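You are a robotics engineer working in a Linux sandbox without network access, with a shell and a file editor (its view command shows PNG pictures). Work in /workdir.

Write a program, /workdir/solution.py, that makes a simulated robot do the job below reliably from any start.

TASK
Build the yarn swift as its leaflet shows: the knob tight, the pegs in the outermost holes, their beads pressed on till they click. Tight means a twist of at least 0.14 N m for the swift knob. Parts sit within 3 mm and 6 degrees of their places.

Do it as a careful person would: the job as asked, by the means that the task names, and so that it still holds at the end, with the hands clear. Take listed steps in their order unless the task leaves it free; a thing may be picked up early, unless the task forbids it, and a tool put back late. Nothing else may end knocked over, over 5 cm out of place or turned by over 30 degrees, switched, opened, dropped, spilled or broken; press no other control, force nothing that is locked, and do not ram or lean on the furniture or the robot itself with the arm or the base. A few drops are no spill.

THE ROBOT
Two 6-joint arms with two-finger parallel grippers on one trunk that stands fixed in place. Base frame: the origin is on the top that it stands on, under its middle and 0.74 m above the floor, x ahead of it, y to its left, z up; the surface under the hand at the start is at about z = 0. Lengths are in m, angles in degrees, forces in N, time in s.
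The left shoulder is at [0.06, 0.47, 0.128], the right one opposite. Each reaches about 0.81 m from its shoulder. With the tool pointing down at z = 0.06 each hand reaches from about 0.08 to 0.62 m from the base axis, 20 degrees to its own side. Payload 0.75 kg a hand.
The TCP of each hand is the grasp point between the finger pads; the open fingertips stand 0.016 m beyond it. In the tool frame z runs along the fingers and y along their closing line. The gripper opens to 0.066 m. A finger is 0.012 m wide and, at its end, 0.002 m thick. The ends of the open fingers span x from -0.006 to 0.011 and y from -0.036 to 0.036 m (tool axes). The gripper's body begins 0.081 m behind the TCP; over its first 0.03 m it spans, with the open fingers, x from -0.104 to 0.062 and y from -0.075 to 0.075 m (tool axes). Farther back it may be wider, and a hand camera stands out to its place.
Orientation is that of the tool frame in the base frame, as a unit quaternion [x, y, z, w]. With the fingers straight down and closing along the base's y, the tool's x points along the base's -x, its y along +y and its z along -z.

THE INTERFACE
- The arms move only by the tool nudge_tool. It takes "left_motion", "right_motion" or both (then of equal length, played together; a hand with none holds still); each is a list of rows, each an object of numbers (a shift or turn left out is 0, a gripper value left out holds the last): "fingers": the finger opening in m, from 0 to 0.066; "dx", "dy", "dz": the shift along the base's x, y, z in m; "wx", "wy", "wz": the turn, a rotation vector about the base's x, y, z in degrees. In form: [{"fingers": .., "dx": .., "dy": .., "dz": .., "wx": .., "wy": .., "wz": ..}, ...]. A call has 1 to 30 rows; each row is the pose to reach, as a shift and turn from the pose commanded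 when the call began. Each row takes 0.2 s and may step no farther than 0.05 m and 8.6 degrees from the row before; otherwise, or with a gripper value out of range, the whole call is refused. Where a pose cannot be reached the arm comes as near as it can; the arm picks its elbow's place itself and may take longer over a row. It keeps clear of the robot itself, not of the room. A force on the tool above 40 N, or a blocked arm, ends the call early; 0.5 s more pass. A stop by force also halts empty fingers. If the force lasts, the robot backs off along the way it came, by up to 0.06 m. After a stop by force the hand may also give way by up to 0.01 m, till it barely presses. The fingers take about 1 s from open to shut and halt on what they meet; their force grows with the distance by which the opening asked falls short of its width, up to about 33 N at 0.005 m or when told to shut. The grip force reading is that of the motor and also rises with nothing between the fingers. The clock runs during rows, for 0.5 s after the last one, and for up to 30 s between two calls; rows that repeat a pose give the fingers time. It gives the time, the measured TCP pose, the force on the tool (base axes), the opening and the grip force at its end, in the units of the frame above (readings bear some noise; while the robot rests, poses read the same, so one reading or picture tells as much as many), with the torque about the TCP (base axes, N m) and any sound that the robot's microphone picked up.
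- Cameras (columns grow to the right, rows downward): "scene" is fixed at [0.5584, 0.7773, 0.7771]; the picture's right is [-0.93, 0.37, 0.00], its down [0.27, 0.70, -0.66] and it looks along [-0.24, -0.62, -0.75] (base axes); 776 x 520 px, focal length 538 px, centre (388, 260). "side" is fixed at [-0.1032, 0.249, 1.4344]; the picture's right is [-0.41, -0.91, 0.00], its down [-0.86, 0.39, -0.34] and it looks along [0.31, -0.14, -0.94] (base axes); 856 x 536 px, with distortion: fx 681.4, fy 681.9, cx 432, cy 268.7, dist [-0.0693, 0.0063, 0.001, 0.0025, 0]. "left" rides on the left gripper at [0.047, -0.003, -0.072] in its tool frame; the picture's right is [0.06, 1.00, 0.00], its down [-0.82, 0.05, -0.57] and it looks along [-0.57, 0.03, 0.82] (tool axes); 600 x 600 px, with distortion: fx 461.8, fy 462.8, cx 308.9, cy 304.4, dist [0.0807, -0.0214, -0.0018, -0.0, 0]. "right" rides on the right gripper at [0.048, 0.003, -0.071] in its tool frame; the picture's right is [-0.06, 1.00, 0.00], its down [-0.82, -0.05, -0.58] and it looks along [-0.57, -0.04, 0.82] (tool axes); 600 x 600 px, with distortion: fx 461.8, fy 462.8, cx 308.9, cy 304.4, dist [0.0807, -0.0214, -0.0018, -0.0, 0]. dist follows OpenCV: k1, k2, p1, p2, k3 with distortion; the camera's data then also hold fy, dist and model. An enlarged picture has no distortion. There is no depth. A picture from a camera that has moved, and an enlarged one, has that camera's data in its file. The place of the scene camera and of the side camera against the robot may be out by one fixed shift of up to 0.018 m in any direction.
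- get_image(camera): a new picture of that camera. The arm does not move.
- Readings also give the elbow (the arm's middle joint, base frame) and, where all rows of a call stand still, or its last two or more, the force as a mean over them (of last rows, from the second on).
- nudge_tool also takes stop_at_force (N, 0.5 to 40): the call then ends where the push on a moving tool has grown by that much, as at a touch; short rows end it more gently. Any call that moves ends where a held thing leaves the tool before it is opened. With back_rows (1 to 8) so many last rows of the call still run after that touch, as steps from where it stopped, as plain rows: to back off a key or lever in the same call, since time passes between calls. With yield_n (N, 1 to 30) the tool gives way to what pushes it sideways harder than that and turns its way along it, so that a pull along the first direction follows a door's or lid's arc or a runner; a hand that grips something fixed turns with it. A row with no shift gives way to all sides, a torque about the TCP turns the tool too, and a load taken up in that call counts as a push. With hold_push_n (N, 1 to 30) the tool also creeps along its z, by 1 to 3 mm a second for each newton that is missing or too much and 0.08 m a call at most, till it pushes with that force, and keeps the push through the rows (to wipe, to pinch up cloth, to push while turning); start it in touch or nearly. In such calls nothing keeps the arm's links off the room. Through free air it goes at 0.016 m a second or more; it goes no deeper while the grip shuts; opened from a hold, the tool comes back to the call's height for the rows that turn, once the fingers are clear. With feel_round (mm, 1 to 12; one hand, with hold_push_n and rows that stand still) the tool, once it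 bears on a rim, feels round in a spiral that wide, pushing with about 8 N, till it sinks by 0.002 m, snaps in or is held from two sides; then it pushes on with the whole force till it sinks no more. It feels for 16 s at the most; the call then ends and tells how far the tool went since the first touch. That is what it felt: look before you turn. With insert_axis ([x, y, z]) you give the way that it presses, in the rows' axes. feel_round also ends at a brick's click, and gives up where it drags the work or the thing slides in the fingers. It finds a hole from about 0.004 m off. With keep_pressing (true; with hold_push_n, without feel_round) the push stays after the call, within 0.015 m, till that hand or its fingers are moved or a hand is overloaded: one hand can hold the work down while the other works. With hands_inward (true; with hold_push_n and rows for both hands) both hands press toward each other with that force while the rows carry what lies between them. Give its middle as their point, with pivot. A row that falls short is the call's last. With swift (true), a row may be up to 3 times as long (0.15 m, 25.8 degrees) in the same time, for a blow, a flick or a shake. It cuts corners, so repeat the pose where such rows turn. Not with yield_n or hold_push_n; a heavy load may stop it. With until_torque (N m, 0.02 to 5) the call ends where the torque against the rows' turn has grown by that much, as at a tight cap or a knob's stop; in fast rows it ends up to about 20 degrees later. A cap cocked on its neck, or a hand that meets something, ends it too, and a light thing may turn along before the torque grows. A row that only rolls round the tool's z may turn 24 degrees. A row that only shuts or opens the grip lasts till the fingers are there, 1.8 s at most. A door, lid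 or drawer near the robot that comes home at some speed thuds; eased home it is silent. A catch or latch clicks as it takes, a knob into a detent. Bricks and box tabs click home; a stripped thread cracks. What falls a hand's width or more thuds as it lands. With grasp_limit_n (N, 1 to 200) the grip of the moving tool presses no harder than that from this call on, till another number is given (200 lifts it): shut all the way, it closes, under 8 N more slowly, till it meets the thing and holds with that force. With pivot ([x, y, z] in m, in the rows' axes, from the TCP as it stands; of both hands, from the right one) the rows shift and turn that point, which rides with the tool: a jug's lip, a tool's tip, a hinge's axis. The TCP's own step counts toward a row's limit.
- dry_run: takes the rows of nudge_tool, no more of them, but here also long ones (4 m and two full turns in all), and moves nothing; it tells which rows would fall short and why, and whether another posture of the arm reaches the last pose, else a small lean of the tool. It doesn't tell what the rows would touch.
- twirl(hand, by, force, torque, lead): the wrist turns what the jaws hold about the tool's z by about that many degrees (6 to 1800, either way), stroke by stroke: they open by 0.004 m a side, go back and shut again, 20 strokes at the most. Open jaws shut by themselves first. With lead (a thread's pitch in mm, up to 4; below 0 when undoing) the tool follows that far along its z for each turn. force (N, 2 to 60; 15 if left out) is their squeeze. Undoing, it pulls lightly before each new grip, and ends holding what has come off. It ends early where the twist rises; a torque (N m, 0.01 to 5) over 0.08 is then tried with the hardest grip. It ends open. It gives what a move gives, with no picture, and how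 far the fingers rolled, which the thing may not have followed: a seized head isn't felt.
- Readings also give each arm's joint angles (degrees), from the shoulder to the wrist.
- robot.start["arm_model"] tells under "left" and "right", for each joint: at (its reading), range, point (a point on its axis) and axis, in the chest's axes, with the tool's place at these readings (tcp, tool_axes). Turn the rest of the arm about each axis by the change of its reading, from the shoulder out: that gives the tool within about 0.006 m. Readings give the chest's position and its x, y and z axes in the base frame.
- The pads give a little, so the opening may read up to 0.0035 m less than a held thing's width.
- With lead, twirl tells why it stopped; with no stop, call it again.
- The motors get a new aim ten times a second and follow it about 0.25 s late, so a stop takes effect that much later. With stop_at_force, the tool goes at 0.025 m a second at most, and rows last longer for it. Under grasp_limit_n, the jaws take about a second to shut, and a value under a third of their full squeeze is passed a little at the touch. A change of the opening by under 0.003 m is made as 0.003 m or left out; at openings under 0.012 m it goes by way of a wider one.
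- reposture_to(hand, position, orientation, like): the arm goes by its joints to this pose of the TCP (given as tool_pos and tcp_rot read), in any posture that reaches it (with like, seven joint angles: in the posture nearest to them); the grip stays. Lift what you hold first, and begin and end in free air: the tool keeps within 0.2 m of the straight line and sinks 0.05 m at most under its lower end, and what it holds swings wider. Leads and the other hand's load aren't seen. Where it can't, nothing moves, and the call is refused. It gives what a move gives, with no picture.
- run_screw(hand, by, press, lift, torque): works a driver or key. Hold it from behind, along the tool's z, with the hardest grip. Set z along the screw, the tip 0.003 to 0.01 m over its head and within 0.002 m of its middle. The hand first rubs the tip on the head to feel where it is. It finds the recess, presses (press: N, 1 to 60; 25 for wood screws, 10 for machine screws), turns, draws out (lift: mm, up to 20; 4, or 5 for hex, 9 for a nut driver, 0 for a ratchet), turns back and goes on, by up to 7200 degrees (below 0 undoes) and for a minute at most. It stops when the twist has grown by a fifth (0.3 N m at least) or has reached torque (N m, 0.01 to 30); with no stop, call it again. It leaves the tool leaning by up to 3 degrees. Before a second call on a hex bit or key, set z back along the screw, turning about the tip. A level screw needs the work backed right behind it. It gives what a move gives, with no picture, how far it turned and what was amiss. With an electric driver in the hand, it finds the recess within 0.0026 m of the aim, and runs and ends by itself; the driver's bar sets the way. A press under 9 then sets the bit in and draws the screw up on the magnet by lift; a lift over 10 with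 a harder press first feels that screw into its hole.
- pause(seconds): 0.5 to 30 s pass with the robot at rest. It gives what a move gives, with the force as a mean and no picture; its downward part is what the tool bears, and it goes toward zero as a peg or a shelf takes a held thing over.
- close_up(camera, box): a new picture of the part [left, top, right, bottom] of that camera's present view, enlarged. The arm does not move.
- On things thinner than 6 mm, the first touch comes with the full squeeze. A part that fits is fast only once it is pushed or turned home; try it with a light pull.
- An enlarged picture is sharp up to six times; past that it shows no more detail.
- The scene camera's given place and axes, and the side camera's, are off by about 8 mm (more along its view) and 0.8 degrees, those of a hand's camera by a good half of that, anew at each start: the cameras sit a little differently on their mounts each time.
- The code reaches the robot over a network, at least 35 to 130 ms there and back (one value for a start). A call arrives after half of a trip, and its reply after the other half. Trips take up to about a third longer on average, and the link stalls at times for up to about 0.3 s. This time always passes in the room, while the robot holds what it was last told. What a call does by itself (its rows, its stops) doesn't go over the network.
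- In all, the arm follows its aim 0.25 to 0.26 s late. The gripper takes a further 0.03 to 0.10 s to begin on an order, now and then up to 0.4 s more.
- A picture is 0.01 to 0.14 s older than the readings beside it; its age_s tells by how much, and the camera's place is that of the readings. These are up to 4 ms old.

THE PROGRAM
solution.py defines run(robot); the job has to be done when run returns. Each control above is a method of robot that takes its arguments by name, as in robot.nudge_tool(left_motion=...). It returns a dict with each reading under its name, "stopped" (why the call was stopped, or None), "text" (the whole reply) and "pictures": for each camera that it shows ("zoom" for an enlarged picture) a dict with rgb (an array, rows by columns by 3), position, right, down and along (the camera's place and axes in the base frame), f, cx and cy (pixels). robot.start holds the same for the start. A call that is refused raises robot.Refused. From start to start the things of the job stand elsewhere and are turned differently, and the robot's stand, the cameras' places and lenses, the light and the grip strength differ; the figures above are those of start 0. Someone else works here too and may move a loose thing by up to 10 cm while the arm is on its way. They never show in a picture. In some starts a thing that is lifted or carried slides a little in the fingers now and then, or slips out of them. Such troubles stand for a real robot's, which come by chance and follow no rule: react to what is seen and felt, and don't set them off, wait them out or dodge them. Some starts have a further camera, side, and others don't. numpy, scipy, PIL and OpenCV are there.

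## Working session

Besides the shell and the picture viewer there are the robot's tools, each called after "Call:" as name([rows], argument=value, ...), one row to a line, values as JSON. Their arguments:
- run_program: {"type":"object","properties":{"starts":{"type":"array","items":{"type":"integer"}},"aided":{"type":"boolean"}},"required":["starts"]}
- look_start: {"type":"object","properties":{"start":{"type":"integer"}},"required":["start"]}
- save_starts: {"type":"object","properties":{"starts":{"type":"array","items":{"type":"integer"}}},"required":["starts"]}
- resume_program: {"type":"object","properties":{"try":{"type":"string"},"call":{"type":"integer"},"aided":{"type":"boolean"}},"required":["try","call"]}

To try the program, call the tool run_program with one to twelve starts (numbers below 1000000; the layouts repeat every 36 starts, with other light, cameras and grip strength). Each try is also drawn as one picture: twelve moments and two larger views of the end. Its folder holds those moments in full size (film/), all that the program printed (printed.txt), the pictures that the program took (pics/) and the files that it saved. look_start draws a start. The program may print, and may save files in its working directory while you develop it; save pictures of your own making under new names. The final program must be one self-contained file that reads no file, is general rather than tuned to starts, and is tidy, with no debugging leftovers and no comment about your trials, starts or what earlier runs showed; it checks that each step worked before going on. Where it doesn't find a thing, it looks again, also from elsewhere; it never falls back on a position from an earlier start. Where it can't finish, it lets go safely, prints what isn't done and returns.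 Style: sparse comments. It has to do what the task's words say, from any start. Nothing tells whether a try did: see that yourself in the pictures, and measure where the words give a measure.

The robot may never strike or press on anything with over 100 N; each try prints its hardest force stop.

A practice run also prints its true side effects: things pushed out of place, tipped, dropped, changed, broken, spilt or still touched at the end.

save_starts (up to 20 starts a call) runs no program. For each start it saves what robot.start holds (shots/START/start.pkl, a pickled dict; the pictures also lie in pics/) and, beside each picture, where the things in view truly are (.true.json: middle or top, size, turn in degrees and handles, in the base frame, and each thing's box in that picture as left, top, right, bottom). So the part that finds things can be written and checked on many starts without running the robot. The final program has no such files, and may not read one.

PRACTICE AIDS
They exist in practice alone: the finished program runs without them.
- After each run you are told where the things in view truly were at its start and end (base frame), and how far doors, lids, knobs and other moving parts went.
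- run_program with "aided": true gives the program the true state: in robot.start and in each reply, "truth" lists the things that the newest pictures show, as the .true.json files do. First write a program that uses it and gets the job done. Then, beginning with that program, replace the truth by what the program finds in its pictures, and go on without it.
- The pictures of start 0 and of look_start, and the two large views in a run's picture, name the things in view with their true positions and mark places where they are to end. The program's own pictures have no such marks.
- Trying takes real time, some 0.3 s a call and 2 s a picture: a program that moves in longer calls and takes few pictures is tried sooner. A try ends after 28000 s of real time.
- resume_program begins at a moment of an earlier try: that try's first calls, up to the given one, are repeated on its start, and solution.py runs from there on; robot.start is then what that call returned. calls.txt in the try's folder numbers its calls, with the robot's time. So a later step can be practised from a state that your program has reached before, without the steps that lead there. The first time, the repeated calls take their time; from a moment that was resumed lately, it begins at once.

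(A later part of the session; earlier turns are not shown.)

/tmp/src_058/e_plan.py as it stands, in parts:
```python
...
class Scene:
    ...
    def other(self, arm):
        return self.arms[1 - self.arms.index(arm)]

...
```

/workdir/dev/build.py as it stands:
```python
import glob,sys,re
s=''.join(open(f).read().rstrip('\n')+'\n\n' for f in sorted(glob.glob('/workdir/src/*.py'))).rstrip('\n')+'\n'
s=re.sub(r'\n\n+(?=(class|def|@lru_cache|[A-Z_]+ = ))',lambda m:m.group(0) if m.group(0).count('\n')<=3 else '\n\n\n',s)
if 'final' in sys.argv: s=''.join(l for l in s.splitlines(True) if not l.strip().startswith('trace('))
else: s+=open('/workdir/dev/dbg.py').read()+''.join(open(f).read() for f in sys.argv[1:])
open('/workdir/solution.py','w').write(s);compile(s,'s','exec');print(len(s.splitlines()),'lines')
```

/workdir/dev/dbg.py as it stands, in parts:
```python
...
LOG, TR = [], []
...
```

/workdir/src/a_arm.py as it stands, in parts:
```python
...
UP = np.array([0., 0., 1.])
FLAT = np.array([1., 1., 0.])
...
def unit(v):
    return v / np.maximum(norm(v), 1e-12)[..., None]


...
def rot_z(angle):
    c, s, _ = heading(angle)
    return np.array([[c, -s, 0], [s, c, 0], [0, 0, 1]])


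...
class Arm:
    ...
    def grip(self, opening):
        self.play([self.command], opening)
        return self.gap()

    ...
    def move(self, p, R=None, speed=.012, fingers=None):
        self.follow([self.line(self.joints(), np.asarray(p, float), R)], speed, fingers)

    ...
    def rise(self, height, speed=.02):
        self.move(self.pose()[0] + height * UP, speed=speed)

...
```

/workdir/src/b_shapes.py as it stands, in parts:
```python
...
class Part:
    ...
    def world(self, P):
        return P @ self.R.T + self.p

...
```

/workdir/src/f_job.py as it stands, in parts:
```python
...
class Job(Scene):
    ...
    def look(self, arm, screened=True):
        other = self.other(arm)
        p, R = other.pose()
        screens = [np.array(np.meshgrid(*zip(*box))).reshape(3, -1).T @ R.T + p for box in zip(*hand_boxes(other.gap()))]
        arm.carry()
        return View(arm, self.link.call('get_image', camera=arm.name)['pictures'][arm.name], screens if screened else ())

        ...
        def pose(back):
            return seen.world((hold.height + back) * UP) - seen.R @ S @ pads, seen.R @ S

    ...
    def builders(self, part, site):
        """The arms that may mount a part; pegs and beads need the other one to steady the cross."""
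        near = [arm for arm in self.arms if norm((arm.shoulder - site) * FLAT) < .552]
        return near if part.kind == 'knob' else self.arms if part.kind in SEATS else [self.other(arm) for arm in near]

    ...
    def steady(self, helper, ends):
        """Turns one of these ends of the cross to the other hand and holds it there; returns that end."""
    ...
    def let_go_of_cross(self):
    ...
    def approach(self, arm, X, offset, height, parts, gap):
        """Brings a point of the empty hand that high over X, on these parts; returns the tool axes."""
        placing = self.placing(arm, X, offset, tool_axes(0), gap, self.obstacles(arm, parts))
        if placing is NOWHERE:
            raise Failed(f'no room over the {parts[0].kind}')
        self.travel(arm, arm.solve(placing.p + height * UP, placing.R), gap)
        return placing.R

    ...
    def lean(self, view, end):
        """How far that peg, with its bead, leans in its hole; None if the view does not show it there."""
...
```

```bash
cd /workdir; cat src/a_arm.py
```

```text
"""Builds the yarn swift with two soft arms, guided by their hand cameras. Metres and degrees."""
from collections import namedtuple
from contextlib import suppress
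from copy import copy
from functools import lru_cache, partial
from itertools import chain, combinations, product, takewhile

import cv2
import numpy as np
from scipy import ndimage
from scipy.optimize import least_squares
from scipy.spatial.distance import cdist
from scipy.spatial.transform import Rotation

UP = np.array([0., 0., 1.])
FLAT = np.array([1., 1., 0.])
OPEN = .066


class Failed(Exception):
    """A step did not work."""


# Besides a failed check, a search or a choice may come up empty.
SETBACKS = Failed, ValueError, LookupError


def norm(v):
    return np.linalg.norm(v, axis=-1)


def unit(v):
    return v / np.maximum(norm(v), 1e-12)[..., None]


def wrap(angle, period=360):
    return (angle + period / 2) % period - period / 2


def heading(angle):
    return np.array([np.cos(np.radians(angle)), np.sin(np.radians(angle)), 0.])


def bearing(v):
    return np.degrees(np.arctan2(v[1], v[0]))


def rot_z(angle):
    c, s, _ = heading(angle)
    return np.array([[c, -s, 0], [s, c, 0], [0, 0, 1]])


def rot_y(angle):
    c, s, _ = heading(angle)
    return np.array([[c, 0, s], [0, 1, 0], [-s, 0, c]])


def turn(vector):
    return cv2.Rodrigues(np.radians(np.asarray(vector, float)))[0]


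def turn_of(R):
    return Rotation.from_matrix(R).as_rotvec(degrees=True)


def tilt_of(R):
    return np.degrees(np.arccos(np.clip(R[2, 2], -1, 1)))


def tilt_between(A, B):
    return np.degrees(np.arccos(np.clip((np.sum(A * B) - 1) / 2, -1, 1)))


def align(a, b):
    """The smallest rotation that takes the direction a to b."""
    return turn(unit(np.cross(a, b + [1e-9, 3e-9, 2e-9])) * np.degrees(np.arccos(np.clip(a @ b, -1, 1))))


def segment_distance(X, a, b):
    t = np.clip(((X - a) * (b - a)).sum(-1) / np.maximum(norm(b - a) ** 2, 1e-12), 0, 1)
    return norm(X - a - t[..., None] * (b - a))


def ball_line(a, b, radius, count):
    return np.c_[np.linspace(a, b, count), np.full(count, radius)]


def ball_ring(middle, reach, radius):
    around = np.linspace(0, 360, int(5 * reach / radius), endpoint=False)
    return np.array([[*(middle + reach * heading(a)), radius] for a in around])


def tool_axes(azimuth, pitch=0.):
    """Fingers down, closing across the azimuth; a negative pitch points them along it."""
    return rot_z(azimuth) @ rot_y(pitch) @ np.diag([-1., 1., -1.])


def camera_axes(picture):
    u, _, v = np.linalg.svd(np.array([picture['right'], picture['down'], picture['along']], float).T)
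    return u @ v


@lru_cache
def hand_boxes(gap):
    """Lowest and highest corners of boxes around the hand, in tool axes."""
    z = np.array([16, 9, 1, -10, -26, -46, -70])
    grown, y = np.minimum((16 - z[1:]) / 58, 1), gap * 500
    boxes = [((-4 - 24 * g, side * y, low), (8 + 20 * g, side * (y + 2 + 25 * g), high))
             for g, low, high in zip(grown, z[1:], z) for side in (1, -1)]
    boxes += [((-25, -75, -98), (25, 75, -70)), ((25, -14, -95), (63, 14, -72)),
              ((-120, -25, -140), (0, 25, -90)), ((-42, -42, -230), (42, 42, -98))]
    return np.min(boxes, 1) / 1000, np.max(boxes, 1) / 1000


class Link:
    """The robot, with its newest readings and what it has heard."""

    def __init__(self, robot):
        self.robot, self.readings, self.sounds, self.adrift = robot, robot.start, '', {'left', 'right'}

    def call(self, name, **arguments):
        try:
            reply = getattr(self.robot, name)(**arguments)
        except self.robot.Refused as refusal:
            raise Failed(f'{name} was refused: {refusal}')
        if reply.get('stopped'):
            self.adrift = {'left', 'right'}
        if 'left_tool_pos' in reply:
            self.readings = reply
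        self.sounds += ' ' + str(reply.get('heard') or '')
        return reply


class Arm:
    UPPER, FORE, HAND = np.array([.0596, 0, .3]), .3, .1998
    LOW = np.array([-170, -90, 20, -165, 8, -170])
    HIGH = np.array([170, 68, 168, 165, 123, 170])
    FRICTION = np.array([.3, .55, .45, .2, .15, .33])
    # Spread of the errors: joint zeros, camera turn and shift, base shift and turn.
    ERRORS = np.r_[1.5, 1, 1, 4, 3, 4, [.4] * 3, [.004] * 3, [.006] * 3, [.5] * 3]

    def __init__(self, link, name):
        self.link, self.name = link, name
        start = link.readings
        model, picture = start['arm_model'][name], start['pictures'][name]
        self.shoulder = np.add(start['chest position'], model['point'][1])
        self.base = np.vstack([ball_ring(self.shoulder * FLAT + .05 * UP, .09, .03), [*self.shoulder, .055]])
        self.side = 1 if name == 'right' else -1
        p, R = np.array(self.read('tool_pos')), Rotation.from_quat(self.read('tcp_rot')).as_matrix()
        self.mount = R.T @ (picture['position'] - p), R.T @ camera_axes(picture)
        self.errors, self.known = np.zeros(18), (None, None)
        self.command = self.joints()
        self.load = self.offset = self.load_axes = self.table_colour = None

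    def read(self, key):
        return self.link.readings[f'{self.name}_{key}']

    def chain(self, q):
        """Nominal elbow, wrist, TCP and tool axes."""
        R = rot_z(q[0]) @ rot_y(q[1])
        elbow = self.shoulder + R @ self.UPPER
        R = R @ rot_y(q[2])
        wrist = elbow + R[:, 2] * self.FORE
        R = R @ rot_z(q[3]) @ rot_y(q[4]) @ rot_z(q[5])
        return elbow, wrist, wrist + R[:, 2] * self.HAND, R

    def unchain(self, p, R):
        w = p - R[:, 2] * self.HAND - self.shoulder
        upper, bend = norm(self.UPPER), np.arctan2(self.UPPER[0], self.UPPER[2])
        e = np.arccos(np.clip((w @ w - upper ** 2 - self.FORE ** 2) / (2 * upper * self.FORE), -1, 1))
        lift = np.arctan2(norm(w[:2]), w[2]) - np.arctan2(self.FORE * np.sin(e), upper + self.FORE * np.cos(e))
        q = np.degrees([np.arctan2(w[1], w[0]), lift - bend, e + bend])
        M = (rot_z(q[0]) @ rot_y(q[1] + q[2])).T @ R
        return np.r_[q, bearing(M[:, 2]), tilt_of(M), bearing(M[2] * [-1, 1, 1])]

    def joints(self):
        """The joint readings, made finer by the reading of the tool's position."""
        if self.known[0] is not self.link.readings:
            q = np.delete(self.read('joint angles'), 2) * [self.side, 1, 1, self.side, 1, self.side]
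            p = self.chain(q)[2]
            J = np.array([self.chain(q + d)[2] - p for d in np.eye(6) / 10]).T * 10
            self.known = self.link.readings, q + J.T @ np.linalg.solve(J @ J.T + 2e-6 * np.eye(3), self.read('tool_pos') - p)
        return self.known[1].copy()

    def pose(self, q=None, errors=None):
        """The true TCP and tool axes at these joint readings."""
        e = self.errors if errors is None else errors
        p, R = self.chain((self.joints() if q is None else q) + e[:6])[2:]
        B = turn(e[15:])
        return B @ (p - self.shoulder) + self.shoulder + e[12:15], B @ R

    def camera(self, q, errors=None):
        e = self.errors if errors is None else errors
        p, R = self.pose(q, e)
        return p + R @ (self.mount[0] + e[9:12]), R @ turn(e[6:9]) @ self.mount[1]

    def solve(self, p, R):
        e = self.errors
        B = turn(e[15:])
        return self.unchain(B.T @ (p - self.shoulder - e[12:15]) + self.shoulder, B.T @ R) - e[:6]

    def slack(self, q):
        return min((q - self.LOW).min(), (self.HIGH - q).min())

    def point(self, offset, q=None):
        p, R = self.pose(q)
        return p + R @ offset

    def rates(self, offset):
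        """How a point of the hand moves per degree of each joint."""
        q = self.joints()
        return np.array([self.point(offset, q + d) - self.point(offset, q - d) for d in np.eye(6) / 2]).T

    def sag(self, q):
        return np.array([0, 2 * norm((self.chain(q)[1] - self.shoulder)[:2]), .5, 0, 0, 0])

    def play(self, commands, fingers=None, **options):
        """Sends joint commands as rows; returns why the motion was stopped, if it was."""
        for first in range(0, len(commands), 30):
            p0, R0 = self.chain(self.command)[2:]
            rows = []
            for q in commands[first:first + 30]:
                p, R = self.chain(q)[2:]
                rows.append(dict(zip(('dx', 'dy', 'dz', 'wx', 'wy', 'wz'), np.r_[p - p0, turn_of(R @ R0.T)].tolist())))
                if fingers is not None:
                    rows[-1]['fingers'] = float(np.clip(fingers, 0, OPEN))
            stopped = self.link.call('nudge_tool', **{self.name + '_motion': rows}, **options)['stopped']
            self.command = self.joints() if stopped else q.copy()
            if stopped:
                return stopped
        return None

    def run(self, commands, fingers=None):
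        stopped = self.play(commands, fingers)
        if stopped:
            raise Failed(f'the {self.name} arm was stopped: {stopped}')

    def push(self, goal, rows):
        self.run(np.linspace(self.command, goal, max(rows, len(self.bridge(self.command, goal))) + 1)[1:])

    def grip(self, opening):
        self.play([self.command], opening)
        return self.gap()

    def sync(self):
        """Ties the commanded pose to the measured one; only in free air."""
        q = self.joints()
        q = q - self.sag(q)
        p, R = self.chain(q)[2:]
        try:
            self.link.call('reposture_to', hand=self.name, position=p.tolist(),
                           orientation=Rotation.from_matrix(R).as_quat().tolist())
        except Failed:
            return
        self.command = q
        self.link.adrift.discard(self.name)

    def line(self, q, p, R=None):
        """Joints along the straight way from the joints q to a pose."""
        p0, R0 = self.pose(q)
        w = turn_of(R @ R0.T) if R is not None else np.zeros(3)
        n = int(max(norm(p - p0) / .012, norm(w) / 4)) + 1
        way = [self.solve(p0 + (p - p0) * t, turn(w * t) @ R0) for t in np.arange(1, n + 1) / n]
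        return [q] + [np.clip(s, self.LOW - 2, self.HIGH + 2) for s in way]

    def follow(self, legs, speed=.035, fingers=None):
        """Runs through legs of joint waypoints, leading each joint by its friction and sag."""
        rows = [legs[0][0]]
        for leg in legs:
            leg = np.array(leg)
            poses = [self.chain(q)[2:] for q in leg]
            steps = [max(norm(b[0] - a[0]) / speed, tilt_between(a[1], b[1]) / 7, abs(d).max() / 7, 1e-6)
                     for a, b, d in zip(poses, poses[1:], np.diff(leg, axis=0))]
            gone = np.r_[0, np.cumsum(steps)]
            n = int(gone[-1] + 1.7)
            marks = np.minimum(np.arange(1, n + 1) / (n - .7), 1) * gone[-1]
            rows += list(np.array([np.interp(marks, gone, joint) for joint in leg.T]).T)
        lead = self.command + self.sag(rows[0]) - rows[0]
        commands = [self.command]
        for a, b in zip(rows, rows[1:]):
            lead = np.clip(lead + 4 * (b - a), -self.FRICTION, self.FRICTION)
            commands += self.bridge(commands[-1], b + lead - self.sag(b))
        self.run(commands[1:], fingers)

    def bridge(self, a, b):
        """Rows from one command to the next within the limits of a step."""
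        (p0, R0), (p1, R1) = self.chain(a)[2:], self.chain(b)[2:]
        n = int(max(norm(p1 - p0) / .046, tilt_between(R0, R1) / 8.2)) + 1
        return list(np.linspace(a, b, n + 1)[1:])

    def move(self, p, R=None, speed=.012, fingers=None):
        self.follow([self.line(self.joints(), np.asarray(p, float), R)], speed, fingers)

    def reach(self, offset, X, R, tolerance, mask=1):
        """Brings a point of the hand to X, aiming beyond it by what it fell short."""
        p = self.pose()[0]
        for _ in range(3):
            miss = (X - self.point(offset)) * mask
            if norm(miss) > tolerance:
                p = p + miss
                self.move(p, R, .008)

    def rise(self, height, speed=.02):
        self.move(self.pose()[0] + height * UP, speed=speed)

    def back_off(self, distance):
        self.move(self.point(-distance * UP))

    def nudge(self, offset, shift, rows=2):
        """Shifts a point of the hand a little, by the three joints that do so most finely."""
        q, step = self.joints(), np.zeros(6)
        step[[1, 3, 4]] = np.linalg.solve(self.rates(offset)[:, [1, 3, 4]], shift)
        self.push(q - self.sag(q) + (abs(step) > .08) * (.9 * step + self.FRICTION * np.sign(step)), rows)

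    def settle(self, offset, X, tolerance=.0007, in_height=.0012, tries=4):
        for _ in range(tries):
            miss = X - self.point(offset)
            miss[2] *= abs(miss[2]) > in_height
            if norm(miss) < tolerance:
                return
            self.nudge(offset, miss)
        if self.point(offset)[2] > X[2] + in_height:
            # Something is in the way below: take the weight off it.
            self.nudge(offset, .0005 * UP)

    def press(self, depth, rows=3):
        """Leans on what lies below, as hard as if to sink by that depth."""
        q, goal = self.joints(), self.command.copy()
        step = depth / -self.rates(np.zeros(3))[2, 1]
        goal[1] = q[1] + step + self.FRICTION[1] * np.sign(step) - self.sag(q)[1]
        self.push(goal, rows)

    def relax(self):
        self.push(self.joints() - self.sag(self.joints()), 2)

    def rub(self, offset, X, tries, drop=.002):
        """Slides a point of the load over a rim towards X, pressing lightly; tells whether it dropped in."""
        drag, last = .0015, None
        for k in range(tries):
            q, P, rates = self.joints(), self.point(offset), self.rates(offset)
            if P[2] < X[2] - drop:
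                break
            miss, touching = (X - P)[:2], P[2] < X[2] + .002
            if last is not None:
                went = (P - last[0])[:2] @ last[1] / (last[1] @ last[1])
                drag = np.clip(drag + .001 * (went < .4) - .0007 * (went > 1.6), .0005, .005)
            if touching and norm(miss) < .0007:
                miss = .001 * heading(137 * k)[:2]
            last = (P, miss) if touching else None
            lean = np.linalg.solve(rates[:2, 3:5], miss * (1 + drag / norm(miss) if touching else .5))
            goal = self.command.copy()
            goal[3:5] = lean + (q[3:5] + self.FRICTION[3:5] * np.clip(lean / .15, -1, 1) if touching else goal[3:5])
            goal[1] = q[1] + (X[2] - P[2] - .0035) / rates[2, 1] + self.FRICTION[1] - self.sag(q)[1]
            self.push(goal, 5)
        return self.point(offset)[2] < X[2] - drop

    def peck(self, offset, X):
        """Lets a point of the load down through X with a few newtons at most; tells whether it sank in."""
        stalls, P = 0, self.point(offset)
        for _ in range(8):
            if stalls == 2 or P[2] < X[2] - .0045:
                break
            self.nudge(offset, (X - P) * FLAT * (P[2] > X[2]) - .0035 * UP)
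            last, P = P, self.point(offset)
            trace('peck', miss=P - X)
            stalls += P[2] > max(last[2] - .0019, X[2] - .003)
        return P[2] < X[2] - .003

    def roll(self, angle, step=22, **options):
        """Turns about the tool's z, clockwise from above; returns why it was stopped, if it was."""
        return self.play(np.linspace(self.command, self.command + np.eye(6)[5] * angle, int(abs(angle) / step) + 2)[1:], **options)

    def take(self, part):
        p, R = self.pose()
        self.load, self.offset, self.load_axes = part, (part.p - p) @ R, R.T @ part.R

    def carry(self):
        if self.load:
            p, R = self.pose()
            self.load.p, self.load.R = p + R @ self.offset, R @ self.load_axes

    def middle(self):
        """The middle of the load, in tool axes."""
        return self.offset + self.load_axes[:, 2] * self.load.shape.height / 2

    def load_balls(self):
        balls = self.load.shape.balls()
        return np.c_[balls[:, :3] @ self.load_axes.T + self.offset, balls[:, 3]]

    def lowest(self, q):
        """The height of the fingertips, or of the load if that is lower."""
        p, R = self.pose(q)
        balls = np.vstack([[0, 0, .016, 0], self.load_balls() if self.load else np.zeros((0, 4))])
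        return p[2] + (balls[:, :3] @ R[2] - balls[:, 3]).min()

    def gap(self):
        return round(self.read('finger_gap'), 3)

    def holds(self):
        return self.load is not None and .004 < self.gap() < self.load.hold.width + .012

    def slid(self):
        """How far the load has slid from between the pads."""
        hold = self.load.hold
        return norm((self.offset + self.load_axes[:, 2] * hold.height - hold.bite * UP)[self.load.is_bar:])

    def balls(self):
        """The arm with its load, as an obstacle."""
        q = self.joints()
        (p, R), (elbow, wrist) = self.pose(), self.chain(q + self.errors[:6])[:2]
        P = np.vstack([np.stack(np.meshgrid(*[np.linspace(a, b, int((b - a) / .025) + 2) for a, b in zip(*box)]), -1).reshape(-1, 3)
                       for box in zip(*hand_boxes(self.gap()))])
        self.carry()
        return np.vstack([np.c_[P @ R.T + p, np.full(len(P), .005)], self.base, ball_line(elbow, wrist, .04, 8),
                          ball_line(self.shoulder, elbow, .045, 8), self.load.balls() if self.load else np.zeros((0, 4))])

    def clearance(self, q, gap, balls, loaded=False):
        """How near the arm would come to the balls, to the table or to itself."""
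        (p, R), (low, high) = self.pose(q), hand_boxes(gap)
        elbow, wrist, p0, R0 = self.chain(q)
        room = (segment_distance(balls[:, :3], *self.chain(q + self.errors[:6])[:2]) - balls[:, 3]).min() - .04
        above = p[2] + np.minimum(low * R[2], high * R[2])[-4:].sum(1).min()
        own = np.vstack([self.base, ball_line(self.shoulder, elbow, .04, 8), ball_line(elbow, .7 * wrist + .3 * elbow, .015, 8)])
        balls = balls[norm(balls[:, :3] - p + .06 * R[:, 2]) < .25 + balls[:, 3]]
        P = np.vstack([(balls[:, :3] - p) @ R, (own[:, :3] - p0) @ R0])
        distance = norm(np.maximum(np.maximum(low - P[:, None], P[:, None] - high), 0)).min(1)
        if loaded:
            held = self.load_balls()
            distance = np.minimum(distance, (cdist(P, held[:, :3]) - held[:, 3]).min(1))
        distance -= np.r_[balls[:, 3], own[:, 3]]
        return min(room, above, distance[:-8].min(), 5 * distance[-8:].min())
```

```bash
cd /workdir; cat > dev/x_peg.py <<'EOF'

_steps = Job.steps
def _mode(): return int(abs(LOG[0][2]['left_tool_pos'][0]) * 1e4)
def _spoil(self, k, lift, shift):
    done = []
    def step():
        if done: return
        end = (_mode() + k) % 4
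        peg, pads, top = self.pegs[end], np.array([.002, 0, .007]), UP * .07
        arm = self.builders(peg, self.foot.p)[0]
        self.steady(self.other(arm), {end})
        R = self.approach(arm, peg.world(UP * .093), pads, .045, [peg, self.beads.get(end)], .05)
        self.lean(self.look(arm), end)
        arm.move(peg.world(UP * .093) - R @ pads, R)
        arm.grip(0)
        done.append(1)
        arm.rise(lift, .005)
        out = unit((peg.p - self.foot.p) * FLAT)
        out = rot_z((0, 70, -70)[_mode() % 3]) @ out
        arm.move(arm.pose()[0] + shift * out, None, .005)
        arm.grip(.05)
        TR.append('%d SPOILT end %d lift %.3f' % (SPY.n, end, lift))
        arm.rise(.05)
        self.let_go_of_cross()
    return step
def _st(self):
    s = _steps(self)
    return s[:-1] + [('spoil', _spoil(self, 0, .025, .035)), s[-1], ('lean', _spoil(self, 1, .0065, .016)), s[-1]]
Job.steps = _st
EOF
python3 dev/build.py dev/x_peg.py
```

```text
2584 lines
```

Call:
run_program(starts=[132,133,134,135,136,137], aided=true)

```text
start 132: the program ran to its end; ended at 1220 s after 825 calls; force stops 0; side effects: none; picture: runs/062_start132/film.png
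truly, at the start (base frame, m): swift foot middle [0.406, 0.103, 0.059], turned 85.0 degrees; turned column middle [0.119, -0.178, 0.025], turned -146.0 degrees; bearing ring middle [0.247, -0.362, 0.005], turned -96.0 degrees; brass collar middle [0.134, -0.286, 0.005], turned 130.0 degrees; teal swift arm middle [0.413, 0.276, 0.008], turned -2.0 degrees; orange swift arm middle [0.433, 0.404, 0.008], turned -179.0 degrees; swift peg middle [0.378, -0.043, 0.054], turned -79.0 degrees; swift peg middle [0.387, -0.092, 0.054], turned -79.0 degrees; swift peg middle [0.397, -0.141, 0.054], turned -79.0 degrees; swift peg middle [0.406, -0.19, 0.054], turned -79.0 degrees; swift knob middle [0.22, -0.061, 0.01], turned -74.0 degrees; peg bead middle [0.422, 0.218, 0.012], turned -51.0 degrees; peg bead middle [0.222, 0.093, 0.012], turned -111.0 degrees; peg bead middle [0.427, -0.275, 0.012], turned -98.0 degrees; peg bead middle [0.298, -0.279, 0.012], turned 51.0 degrees; peg holder middle [0.392, -0.117, 0.01], turned -79.0 degrees
truly, at the end (base frame, m): swift foot middle [0.23, 0.026, 0.059], turned 117.0 degrees; turned column middle [0.23, 0.026, 0.047], turned -171.0 degrees; bearing ring middle [0.23, 0.026, 0.077], turned -50.0 degrees; brass collar middle [0.23, 0.026, 0.102], turned -80.0 degrees; teal swift arm middle [0.23, 0.026, 0.089], turned 90.0 degrees; orange swift arm middle [0.23, 0.026, 0.089], turned -180.0 degrees; swift peg middle [0.229, 0.176, 0.131], turned 47.0 degrees; swift peg middle [0.08, 0.025, 0.13], turned 105.0 degrees; swift peg middle [0.23, -0.124, 0.131], turned -134.0 degrees; swift peg middle [0.38, 0.027, 0.131], turned 102.0 degrees; swift knob middle [0.23, 0.026, 0.117], turned 36.0 degrees; peg bead middle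 [0.229, 0.176, 0.179], turned -53.0 degrees; peg bead middle [0.08, 0.025, 0.179], turned -46.0 degrees; peg bead middle [0.38, 0.027, 0.179], turned 56.0 degrees; peg bead middle [0.23, -0.124, 0.179], turned 75.0 degrees; yellow round brick middle [0.216, 0.603, 0.012], turned -86.0 degrees
The swift is built.
MOVED {'peg holder': (3, 386)}
cpu 126 s, 825 calls, 15 mounted ['705 a peg does not stand upright tb=']

start 133: the program ran to its end; ended at 1720 s after 1069 calls; force stops 0; side effects: none; picture: runs/062_start133/film.png
truly, at the start (base frame, m): swift foot middle [0.216, 0.027, 0.059], turned -13.0 degrees; turned column middle [0.162, -0.219, 0.025], turned 129.0 degrees; bearing ring middle [0.311, -0.394, 0.005], turned -155.0 degrees; brass collar middle [0.106, -0.32, 0.005], turned -178.0 degrees; teal swift arm middle [0.224, 0.309, 0.008], turned 180.0 degrees; orange swift arm middle [0.465, 0.249, 0.008], turned -3.0 degrees; swift peg middle [0.381, -0.129, 0.054], turned -114.0 degrees; swift peg middle [0.361, -0.175, 0.054], turned -114.0 degrees; swift peg middle [0.341, -0.22, 0.054], turned -114.0 degrees; swift peg middle [0.321, -0.266, 0.054], turned -114.0 degrees; swift knob middle [0.471, -0.342, 0.01], turned 69.0 degrees; peg bead middle [0.236, -0.158, 0.012], turned -24.0 degrees; peg bead middle [0.353, 0.01, 0.012], turned -91.0 degrees; peg bead middle [0.171, -0.287, 0.012], turned 28.0 degrees; peg bead middle [0.359, -0.034, 0.012], turned 88.0 degrees; white two-by-two brick middle [0.416, 0.455, 0.012], turned 87.0 degrees
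truly, at the end (base frame, m): swift foot middle [0.217, 0.022, 0.059], turned -13.0 degrees; turned column middle [0.216, 0.022, 0.047], turned 128.0 degrees; bearing ring middle [0.217, 0.023, 0.077], turned -134.0 degrees; brass collar middle [0.217, 0.023, 0.102], turned 27.0 degrees; teal swift arm middle [0.217, 0.022, 0.089], turned 1.0 degrees; orange swift arm middle [0.217, 0.022, 0.089], turned 91.0 degrees; swift peg middle [0.058, 0.085, 0.01], turned 134.0 degrees; swift peg middle [0.067, 0.019, 0.131], turned 138.0 degrees; swift peg middle [0.22, -0.128, 0.13], turned -42.0 degrees; swift peg middle [0.367, 0.026, 0.131], turned -29.0 degrees; swift knob middle [0.217, 0.022, 0.117], turned -51.0 degrees; peg bead middle [0.367, 0.026, 0.179], turned 35.0 degrees; peg bead middle [0.097, 0.114, 0.013], turned -63.0 degrees; peg bead middle [0.22, -0.128, 0.179], turned 149.0 degrees; peg bead middle [0.067, 0.019, 0.179], turned -178.0 degrees; yellow round brick middle [0.216, 0.503, 0.012], turned -86.0 degrees
Stopped, as the peg is out of reach. Not done: check the pegs, lean, check the pegs.
cpu 321 s, 1069 calls, 13 mounted ['719 a peg does not stand upright tb=', '743 the peg is not seen in the fingers tb=', '785 the peg is not seen in the fingers tb=', '851 the peg is not in its place tb=', '952 the peg is not in its place tb=', '1022 the peg is not in its place tb=', '1061 the peg is out of reach tb=']

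start 134: the program ran to its end; ended at 1451 s after 888 calls; force stops 0; side effects: none; picture: runs/062_start134/film.png
truly, at the start (base frame, m): swift foot middle [0.195, 0.07, 0.059], turned -90.0 degrees; turned column middle [0.2, -0.093, 0.025], turned 42.0 degrees; bearing ring middle [0.076, -0.136, 0.005], turned -75.0 degrees; brass collar middle [0.255, -0.204, 0.005], turned 3.0 degrees; teal swift arm middle [0.197, 0.231, 0.008], turned -166.0 degrees; orange swift arm middle [0.357, 0.411, 0.008], turned 5.0 degrees; swift peg middle [0.337, -0.121, 0.054], turned -97.0 degrees; swift peg middle [0.331, -0.171, 0.054], turned -97.0 degrees; swift peg middle [0.324, -0.22, 0.054], turned -97.0 degrees; swift peg middle [0.318, -0.27, 0.054], turned -97.0 degrees; swift knob middle [0.345, -0.036, 0.01], turned -114.0 degrees; peg bead middle [0.117, -0.242, 0.012], turned 8.0 degrees; peg bead middle [0.159, -0.291, 0.012], turned -90.0 degrees; peg bead middle [0.295, 0.067, 0.012], turned 84.0 degrees; peg bead middle [0.083, 0.142, 0.012], turned -71.0 degrees; white two-by-two brick middle [0.316, 0.555, 0.012], turned 87.0 degrees
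truly, at the end (base frame, m): swift foot middle [0.221, 0.022, 0.059], turned -82.0 degrees; turned column middle [0.221, 0.022, 0.047], turned 71.0 degrees; bearing ring middle [0.221, 0.023, 0.077], turned -131.0 degrees; brass collar middle [0.221, 0.022, 0.102], turned 78.0 degrees; teal swift arm middle [0.221, 0.023, 0.089], turned 174.0 degrees; orange swift arm middle [0.221, 0.023, 0.089], turned -98.0 degrees; swift peg middle [0.266, -0.087, 0.01], turned -37.0 degrees; swift peg middle [0.371, 0.007, 0.131], turned -51.0 degrees; swift peg middle [0.241, 0.171, 0.13], turned 37.0 degrees; swift peg middle [0.072, 0.038, 0.131], turned 159.0 degrees; swift knob middle [0.221, 0.022, 0.117], turned 79.0 degrees; peg bead middle [0.072, 0.038, 0.179], turned -155.0 degrees; peg bead middle [0.285, -0.043, 0.013], turned -27.0 degrees; peg bead middle [0.293, 0.406, 0.012], turned -24.0 degrees; peg bead middle [0.371, 0.007, 0.179], turned 124.0 degrees; white two-by-two brick middle [0.316, 0.555, 0.012], turned 87.0 degrees
Stopped, as the peg is out of reach. Not done: press on the beads, spoil, check the pegs, lean, check the pegs.
MOVED {'peg holder': (6, 408)}
cpu 228 s, 888 calls, 12 mounted ['169 the left arm was stopped: stopped in row 7 (', '710 the bead is not in its place tb=', '742 no clear way for the left arm tb=', '767 a peg does not stand upright tb=', '796 the peg is out of reach tb=', '824 the peg is out of reach tb=', '852 the peg is out of reach tb=', '880 the peg is out of reach tb=']

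start 135: the program ran to its end; ended at 1996 s after 1176 calls; force stops 1, the hardest at 47 N; side effects: none; picture: runs/062_start135/film.png
truly, at the start (base frame, m): swift foot middle [0.286, -0.161, 0.059], turned -84.0 degrees; turned column middle [0.432, -0.089, 0.025], turned -55.0 degrees; bearing ring middle [0.52, -0.498, 0.005], turned 176.0 degrees; brass collar middle [0.115, -0.303, 0.005], turned -67.0 degrees; teal swift arm middle [0.268, 0.033, 0.008], turned -6.0 degrees; orange swift arm middle [0.212, 0.262, 0.008], turned 172.0 degrees; swift peg middle [0.41, -0.275, 0.054], turned -90.0 degrees; swift peg middle [0.41, -0.325, 0.054], turned -90.0 degrees; swift peg middle [0.41, -0.375, 0.054], turned -90.0 degrees; swift peg middle [0.41, -0.425, 0.054], turned -90.0 degrees; swift knob middle [0.309, -0.368, 0.01], turned 120.0 degrees; peg bead middle [0.469, -0.379, 0.012], turned -93.0 degrees; peg bead middle [0.288, -0.053, 0.012], turned -87.0 degrees; peg bead middle [0.264, -0.528, 0.012], turned 2.0 degrees; peg bead middle [0.419, -0.181, 0.012], turned 75.0 degrees; white two-by-four brick middle [0.345, 0.472, 0.012], turned -89.0 degrees
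truly, at the end (base frame, m): swift foot middle [0.203, -0.049, 0.059], turned -73.0 degrees; turned column middle [0.203, -0.049, 0.047], turned -37.0 degrees; bearing ring middle [0.203, -0.049, 0.077], turned -133.0 degrees; brass collar middle [0.203, -0.049, 0.102], turned 63.0 degrees; teal swift arm middle [0.203, -0.049, 0.089], turned 179.0 degrees; orange swift arm middle [0.203, -0.049, 0.089], turned -90.0 degrees; swift peg middle [0.204, 0.101, 0.13], turned 164.0 degrees; swift peg middle [0.053, -0.047, 0.131], turned 135.0 degrees; swift peg middle [0.162, -0.167, 0.054], turned 106.0 degrees; swift peg middle [0.353, -0.051, 0.131], turned 42.0 degrees; swift knob middle [0.203, -0.049, 0.117], turned -87.0 degrees; peg bead middle [0.204, 0.101, 0.179], turned -19.0 degrees; peg bead middle [0.053, -0.047, 0.179], turned -12.0 degrees; peg bead middle [0.138, -0.168, 0.012], turned -89.0 degrees; peg bead middle [0.353, -0.051, 0.179], turned 160.0 degrees; yellow round brick middle [0.216, 0.403, 0.012], turned -86.0 degrees
Stopped, as the peg is not in its place. Not done: check the pegs, lean, check the pegs.
MOVED {'peg holder': (2, 409)}
cpu 393 s, 1176 calls, 13 mounted ['697 a peg does not stand upright tb=', '734 the peg is out of reach tb=', '769 the peg is out of reach tb=', '884 the peg is not in its place tb=', '1025 the peg would not go on tb=', '1091 the peg is not in its place tb=', '1166 the peg is not in its place tb=']

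start 136: the program ran to its end; ended at 1634 s after 952 calls; force stops 0; side effects: none; picture: runs/062_start136/film.png
truly, at the start (base frame, m): swift foot middle [0.314, 0.098, 0.059], turned -60.0 degrees; turned column middle [0.186, 0.023, 0.025], turned -172.0 degrees; bearing ring middle [0.229, -0.204, 0.005], turned -69.0 degrees; brass collar middle [0.453, -0.324, 0.005], turned 56.0 degrees; teal swift arm middle [0.272, 0.302, 0.008], turned 5.0 degrees; orange swift arm middle [0.342, 0.43, 0.008], turned 1.0 degrees; swift peg middle [0.385, -0.081, 0.054], turned -82.0 degrees; swift peg middle [0.392, -0.131, 0.054], turned -82.0 degrees; swift peg middle [0.399, -0.18, 0.054], turned -82.0 degrees; swift peg middle [0.406, -0.23, 0.054], turned -82.0 degrees; swift knob middle [0.455, -0.007, 0.01], turned 154.0 degrees; peg bead middle [0.445, 0.123, 0.012], turned 165.0 degrees; peg bead middle [0.285, -0.139, 0.012], turned -61.0 degrees; peg bead middle [0.001, -0.152, 0.012], turned -61.0 degrees; peg bead middle [0.255, -0.058, 0.012], turned -159.0 degrees; peg holder middle [0.395, -0.156, 0.01], turned -82.0 degrees
truly, at the end (base frame, m): swift foot middle [0.222, 0.038, 0.059], turned -66.0 degrees; turned column middle [0.222, 0.038, 0.047], turned 165.0 degrees; bearing ring middle [0.222, 0.038, 0.077], turned -49.0 degrees; brass collar middle [0.222, 0.038, 0.102], turned 29.0 degrees; teal swift arm middle [0.222, 0.038, 0.089], turned -90.0 degrees; orange swift arm middle [0.222, 0.038, 0.089], turned -179.0 degrees; swift peg middle [0.072, 0.036, 0.131], turned 136.0 degrees; swift peg middle [0.221, -0.112, 0.131], turned -142.0 degrees; swift peg middle [0.372, 0.04, 0.13], turned 68.0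 degrees; swift peg middle [0.223, 0.188, 0.131], turned 104.0 degrees; swift knob middle [0.222, 0.038, 0.117], turned -69.0 degrees; peg bead middle [0.221, -0.112, 0.179], turned 9.0 degrees; peg bead middle [0.223, 0.188, 0.179], turned -113.0 degrees; peg bead middle [0.072, 0.036, 0.179], turned 130.0 degrees; peg bead middle [0.372, 0.04, 0.179], turned 71.0 degrees; yellow round brick middle [0.216, 0.603, 0.012], turned -86.0 degrees
The swift is built.
MOVED {'peg holder': (3, 414)}
cpu 261 s, 952 calls, 15 mounted ['778 a peg does not stand upright tb=']

start 137: the program ran to its end; ended at 2955 s after 1288 calls; force stops 0; side effects: none; picture: runs/062_start137/film.png
truly, at the start (base frame, m): swift foot middle [0.382, 0.117, 0.059], turned -69.0 degrees; turned column middle [0.243, -0.05, 0.025], turned -120.0 degrees; bearing ring middle [0.252, -0.237, 0.005], turned -142.0 degrees; brass collar middle [0.253, -0.169, 0.005], turned -7.0 degrees; teal swift arm middle [0.298, 0.279, 0.008], turned 1.0 degrees; orange swift arm middle [0.488, 0.37, 0.008], turned -7.0 degrees; swift peg middle [0.41, -0.075, 0.054], turned -90.0 degrees; swift peg middle [0.41, -0.125, 0.054], turned -90.0 degrees; swift peg middle [0.41, -0.175, 0.054], turned -90.0 degrees; swift peg middle [0.41, -0.225, 0.054], turned -90.0 degrees; swift knob middle [0.327, -0.234, 0.01], turned -109.0 degrees; peg bead middle [0.406, -0.29, 0.012], turned 116.0 degrees; peg bead middle [0.155, -0.08, 0.012], turned -67.0 degrees; peg bead middle [0.14, -0.363, 0.012], turned -77.0 degrees; peg bead middle [0.43, -0.005, 0.012], turned 53.0 degrees; peg holder middle [0.41, -0.15, 0.01], turned -90.0 degrees
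truly, at the end (base frame, m): swift foot middle [0.245, 0.011, 0.059], turned -71.0 degrees; turned column middle [0.245, 0.011, 0.047], turned -127.0 degrees; bearing ring middle [0.245, 0.012, 0.077], turned 164.0 degrees; brass collar middle [0.245, 0.011, 0.102], turned 49.0 degrees; teal swift arm middle [0.245, 0.011, 0.089], turned -1.0 degrees; orange swift arm middle [0.245, 0.011, 0.089], turned -91.0 degrees; swift peg middle [0.394, 0.008, 0.131], turned -43.0 degrees; swift peg middle [0.246, 0.161, 0.131], turned 79.0 degrees; swift peg middle [0.094, 0.014, 0.131], turned 128.0 degrees; swift peg middle [0.244, -0.139, 0.131], turned -76.0 degrees; swift knob middle [0.245, 0.011, 0.117], turned 131.0 degrees; peg bead middle [0.394, 0.008, 0.179], turned 173.0 degrees; peg bead middle [0.244, -0.139, 0.179], turned -72.0 degrees; peg bead middle [0.246, 0.161, 0.179], turned 64.0 degrees; peg bead middle [0.094, 0.014, 0.179], turned -94.0 degrees; black two-by-two sloped brick middle [0.348, 0.591, 0.012], turned 89.0 degrees
The swift is built.
MOVED {'peg holder': (3, 395)}
cpu 1047 s, 1288 calls, 15 mounted ['718 a peg does not stand upright tb=', '813 the peg was not found tb=', '908 the peg was not found tb=', '1003 the peg was not found tb=', '1098 the peg was not found tb=']
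```

```bash
cd /workdir; grep -n "FAILED" runs/062_start134/trace.txt | head; awk '$1>=690 && $1<=800' runs/062_start134/trace.txt | cut -c1-200 | head -120
```

```text
70:169 254s FAILED the left arm was stopped: stopped in row 7 (left hand): the held thing left the tool; the commanded pose is now the measured one tb=
339:710 1033s FAILED the bead is not in its place tb=
346:742 1092s FAILED no clear way for the left arm tb=
361:767 1152s FAILED a peg does not stand upright tb=
372:796 1226s FAILED the peg is out of reach tb=
383:824 1298s FAILED the peg is out of reach tb=
394:852 1368s FAILED the peg is out of reach tb=
405:880 1440s FAILED the peg is out of reach tb=
696 1019s lifted r g27.3 F[1.8,6.5,1.2] short=[0.0,0.0,0.9] tipped=0.40
697 1019s track foot [225.0,25.6,0.0] err[3.0,3.6,0.0] tilt0/0.0 yaw-0.0 tilt2.5 (-180,0) met=0.77 drift=[0.4,-1.4,0.0]
699 1022s load bead [229.0,175.7,194.6] err[1.4,1.0,1.6] tilt2/2.3 l g24.8 F[-4.4,8.2,-4.0] off[2.9,-0.2,18.5] met=0.90 moved=[-0.6,0.1,-0.1]
699 1022s track foot [224.8,25.6,0.0] err[2.8,3.6,0.0] tilt0/0.0 yaw-0.2 tilt1.3 (-180,0) met=0.69 drift=[-1.0,-1.6,0.0]
699 1022s track foot [224.8,25.6,0.0] err[2.8,3.6,0.0] tilt0/0.0 yaw-0.2 tilt1.8 (-180,0) met=0.65 drift=[-1.1,-1.3,0.0]
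701 1025s aim bead [229.0,175.7,194.6] l g24.8 F[-2.0,2.3,1.1] miss=[-0.3,0.5,3.6] X=[222.9,176.0,178.6]
702 1026s peck miss=[0.2,-0.6,1.3]
703 1027s peck miss=[-0.1,0.3,-0.6]
704 1028s peck miss=[-0.2,0.7,-3.1]
705 1029s peck miss=[-0.6,0.8,-5.4]
705 1029s in bead [229.0,175.7,194.6] l g24.8 F[0.1,-0.3,2.1] miss=[-0.6,0.8,-5.4] x=[-5.7,8.2]
706 1029s load bead [222.4,177.5,173.3] err[1.6,1.4,1.3] tilt1/1.0 l g24.8 F[0.1,-0.3,2.1] off[2.4,-0.1,18.4] met=0.90 moved=[0.5,0.5,-0.0]
706 1029s down bead [222.4,177.5,173.3] miss=[1.7,0.7,2.7]
708 ['grip', 'release', 'leave', 'set_beads'] thud 
710 1033s track foot [224.3,22.3,0.0] err[2.3,0.3,0.0] tilt0/0.0 yaw0.1 tilt1.3 (-180,0) met=0.89 drift=[0.3,-0.1,0.0]
710 1033s seated bead [224.4,177.0,164.4] err[-0.6,-9.2,164.4] tilt105/4.2 met=0.13 d=[0.2,0.1,0.0]
710 1033s FAILED the bead is not in its place tb=
721 1049s track foot [223.8,22.6,0.0] err[1.8,0.6,0.0] tilt0/0.0 yaw0.0 tilt0.6 (-180,0) met=0.96 drift=[0.3,-0.0,0.0]
728 1063s found bead [228.3,187.4,1.1] err[3.3,0.4,1.1] tilt103/0.0 scores=[73.6,59.7,59.7,82.1,82.1]
734 1076s bore bead [228.3,187.4,1.1] score=0.58 way=[-0.1,-1.0,0.2]
737 1086s confirm bead [226.7,173.7,16.1] err[3.0,-1.8,1.1] tilt103/104.8 score=0.72 both=[0.7]
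739 1089s over bead [226.7,173.7,16.1] l g47.7 F[-3.3,2.0,3.4] cost10.3 pitch40 miss=[-0.5,0.6,-0.5]
741 1090s load bead [227.2,172.7,18.3] err[3.5,-1.7,2.3] tilt103/104.8 l g25.0 F[-0.4,0.3,2.6] off[13.5,0.3,11.8] met=0.61 moved=[2.1,-0.6,-1.1]
742 1092s FAILED no clear way for the left arm tb=
748 ['run', 'follow', 'drive', 'park'] thud 
750 1117s track foot [223.4,22.3,0.0] err[2.4,0.3,0.0] tilt0/0.0 yaw0.9 tilt0.4 (-179,0) met=0.88 drift=[0.2,-0.0,0.0]
751 1117s load bead [240.4,439.7,292.2] err[2.1,1.6,1.3] tilt26/64.5 l g25.0 F[-2.1,-1.3,-5.6] off[15.6,-0.3,10.7] met=0.63 moved=[-0.8,0.3,-1.0]
754 1127s load bead [302.6,392.9,32.1] err[5.1,-1.2,-0.6] tilt8/30.2 l g25.0 F[1.6,-0.4,4.5] off[14.8,0.1,9.7] met=0.59 moved=[0.7,-0.2,-0.2]
755 1128s put bead [301.8,393.1,4.3] l g25.0 F[2.3,-0.6,3.1] tilt=30 cost=2.17 miss=[0.4,-1.0,1.6] pitch=34.99
758 1130s confirm bead [299.8,397.4,2.7] err[5.4,-2.8,1.1] tilt0/30.0 score=0.41 both=[0.4]
761 1138s track foot [223.7,23.4,0.0] err[2.7,1.4,0.0] tilt0/0.0 yaw1.0 tilt0.3 (-179,0) met=0.94 drift=[0.3,-0.1,0.0]
761 1138s peg peg [227.2,-122.3,85.8] err[-42.5,-51.1,117.2] tilt87/21.4 met=0.18 lean=21.15 off=[-0.3,0.1,0.1] col=0.16
763 1142s track foot [223.1,22.9,0.0] err[2.1,0.9,0.0] tilt0/0.0 yaw1.1 tilt0.3 (-179,0) met=0.93 drift=[0.2,0.0,0.0]
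763 1142s peg peg [227.3,-122.2,86.2] err[-33.6,-49.9,117.9] tilt87/20.4 met=0.27 lean=20.35 off=[2.4,0.8,-0.0] col=-0.00
765 1148s track foot [224.0,23.2,0.0] err[3.0,1.2,0.0] tilt0/0.0 yaw1.1 tilt0.2 (-179,0) met=0.83 drift=[0.2,-0.3,0.0]
765 1148s peg peg [231.7,-131.3,86.2] err[-52.2,-27.9,113.4] tilt87/33.1 met=0.18 lean=33.69 off=[0.3,-0.4,-0.0] col=0.07
767 1152s track foot [222.8,22.7,0.0] err[1.8,0.7,0.0] tilt0/0.0 yaw1.2 tilt0.3 (-179,0) met=0.93 drift=[0.2,0.0,-0.0]
767 1152s peg peg [226.3,-122.5,85.9] err[-43.0,-51.0,117.4] tilt87/20.9 met=0.16 lean=20.75 off=[-0.5,0.5,0.0] col=0.14
767 1152s FAILED a peg does not stand upright tb=
776 1164s track foot [223.6,22.0,0.0] err[2.6,-0.0,0.0] tilt0/0.0 yaw0.9 tilt0.8 (-179,0) met=0.92 drift=[0.0,0.7,0.0]
783 1181s found peg [249.9,-127.7,8.0] err[2.1,-0.1,-2.0] tilt87/90.0 scores=[40.9,15.5,36.8,-4.0,-4.7,18.6,36.8,-3.8,-2.5,-1.1,-1.0,-0.9,-2.0,16.8,37.5,23.4,36.8,-3.2,-6.5,-6.2,-7.5,-16.9,-18.1,2.2,-
786 1212s track foot [223.8,21.8,0.0] err[2.8,-0.2,0.0] tilt0/0.0 yaw1.1 tilt1.9 (-179,0) met=0.98 drift=[0.2,0.3,-0.0]
786 1212s peg peg [374.5,24.4,86.9] err[2.9,0.2,0.4] tilt0/1.2 met=0.89 lean=0.90 off=[0.5,-0.6,0.1] col=0.99
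788 1215s track foot [223.4,23.3,0.0] err[2.4,1.3,0.0] tilt0/0.0 yaw0.9 tilt0.6 (-179,0) met=0.93 drift=[0.4,0.0,0.0]
788 1215s peg peg [221.5,173.0,85.1] err[3.5,0.8,-0.4] tilt0/0.3 met=0.82 lean=0.65 off=[0.2,-0.8,-0.1] col=0.62
790 1218s track foot [222.9,21.9,0.0] err[1.9,-0.1,0.0] tilt0/0.0 yaw0.9 tilt1.1 (-179,0) met=0.88 drift=[-0.0,0.0,0.0]
790 1218s peg peg [72.7,19.4,85.1] err[0.6,-0.0,-1.4] tilt0/0.8 met=0.85 lean=0.69 off=[-0.2,-0.3,0.9] col=0.99
792 1222s track foot [223.6,22.5,0.0] err[2.6,0.5,0.0] tilt0/0.0 yaw1.0 tilt0.8 (-179,0) met=0.88 drift=[0.2,0.5,0.0]
796 1226s track foot [223.2,22.7,0.0] err[2.2,0.7,0.0] tilt0/0.0 yaw-7.6 tilt1.8 (174,0) met=0.79 drift=[0.4,0.7,0.0]
796 1226s FAILED the peg is out of reach tb=
```

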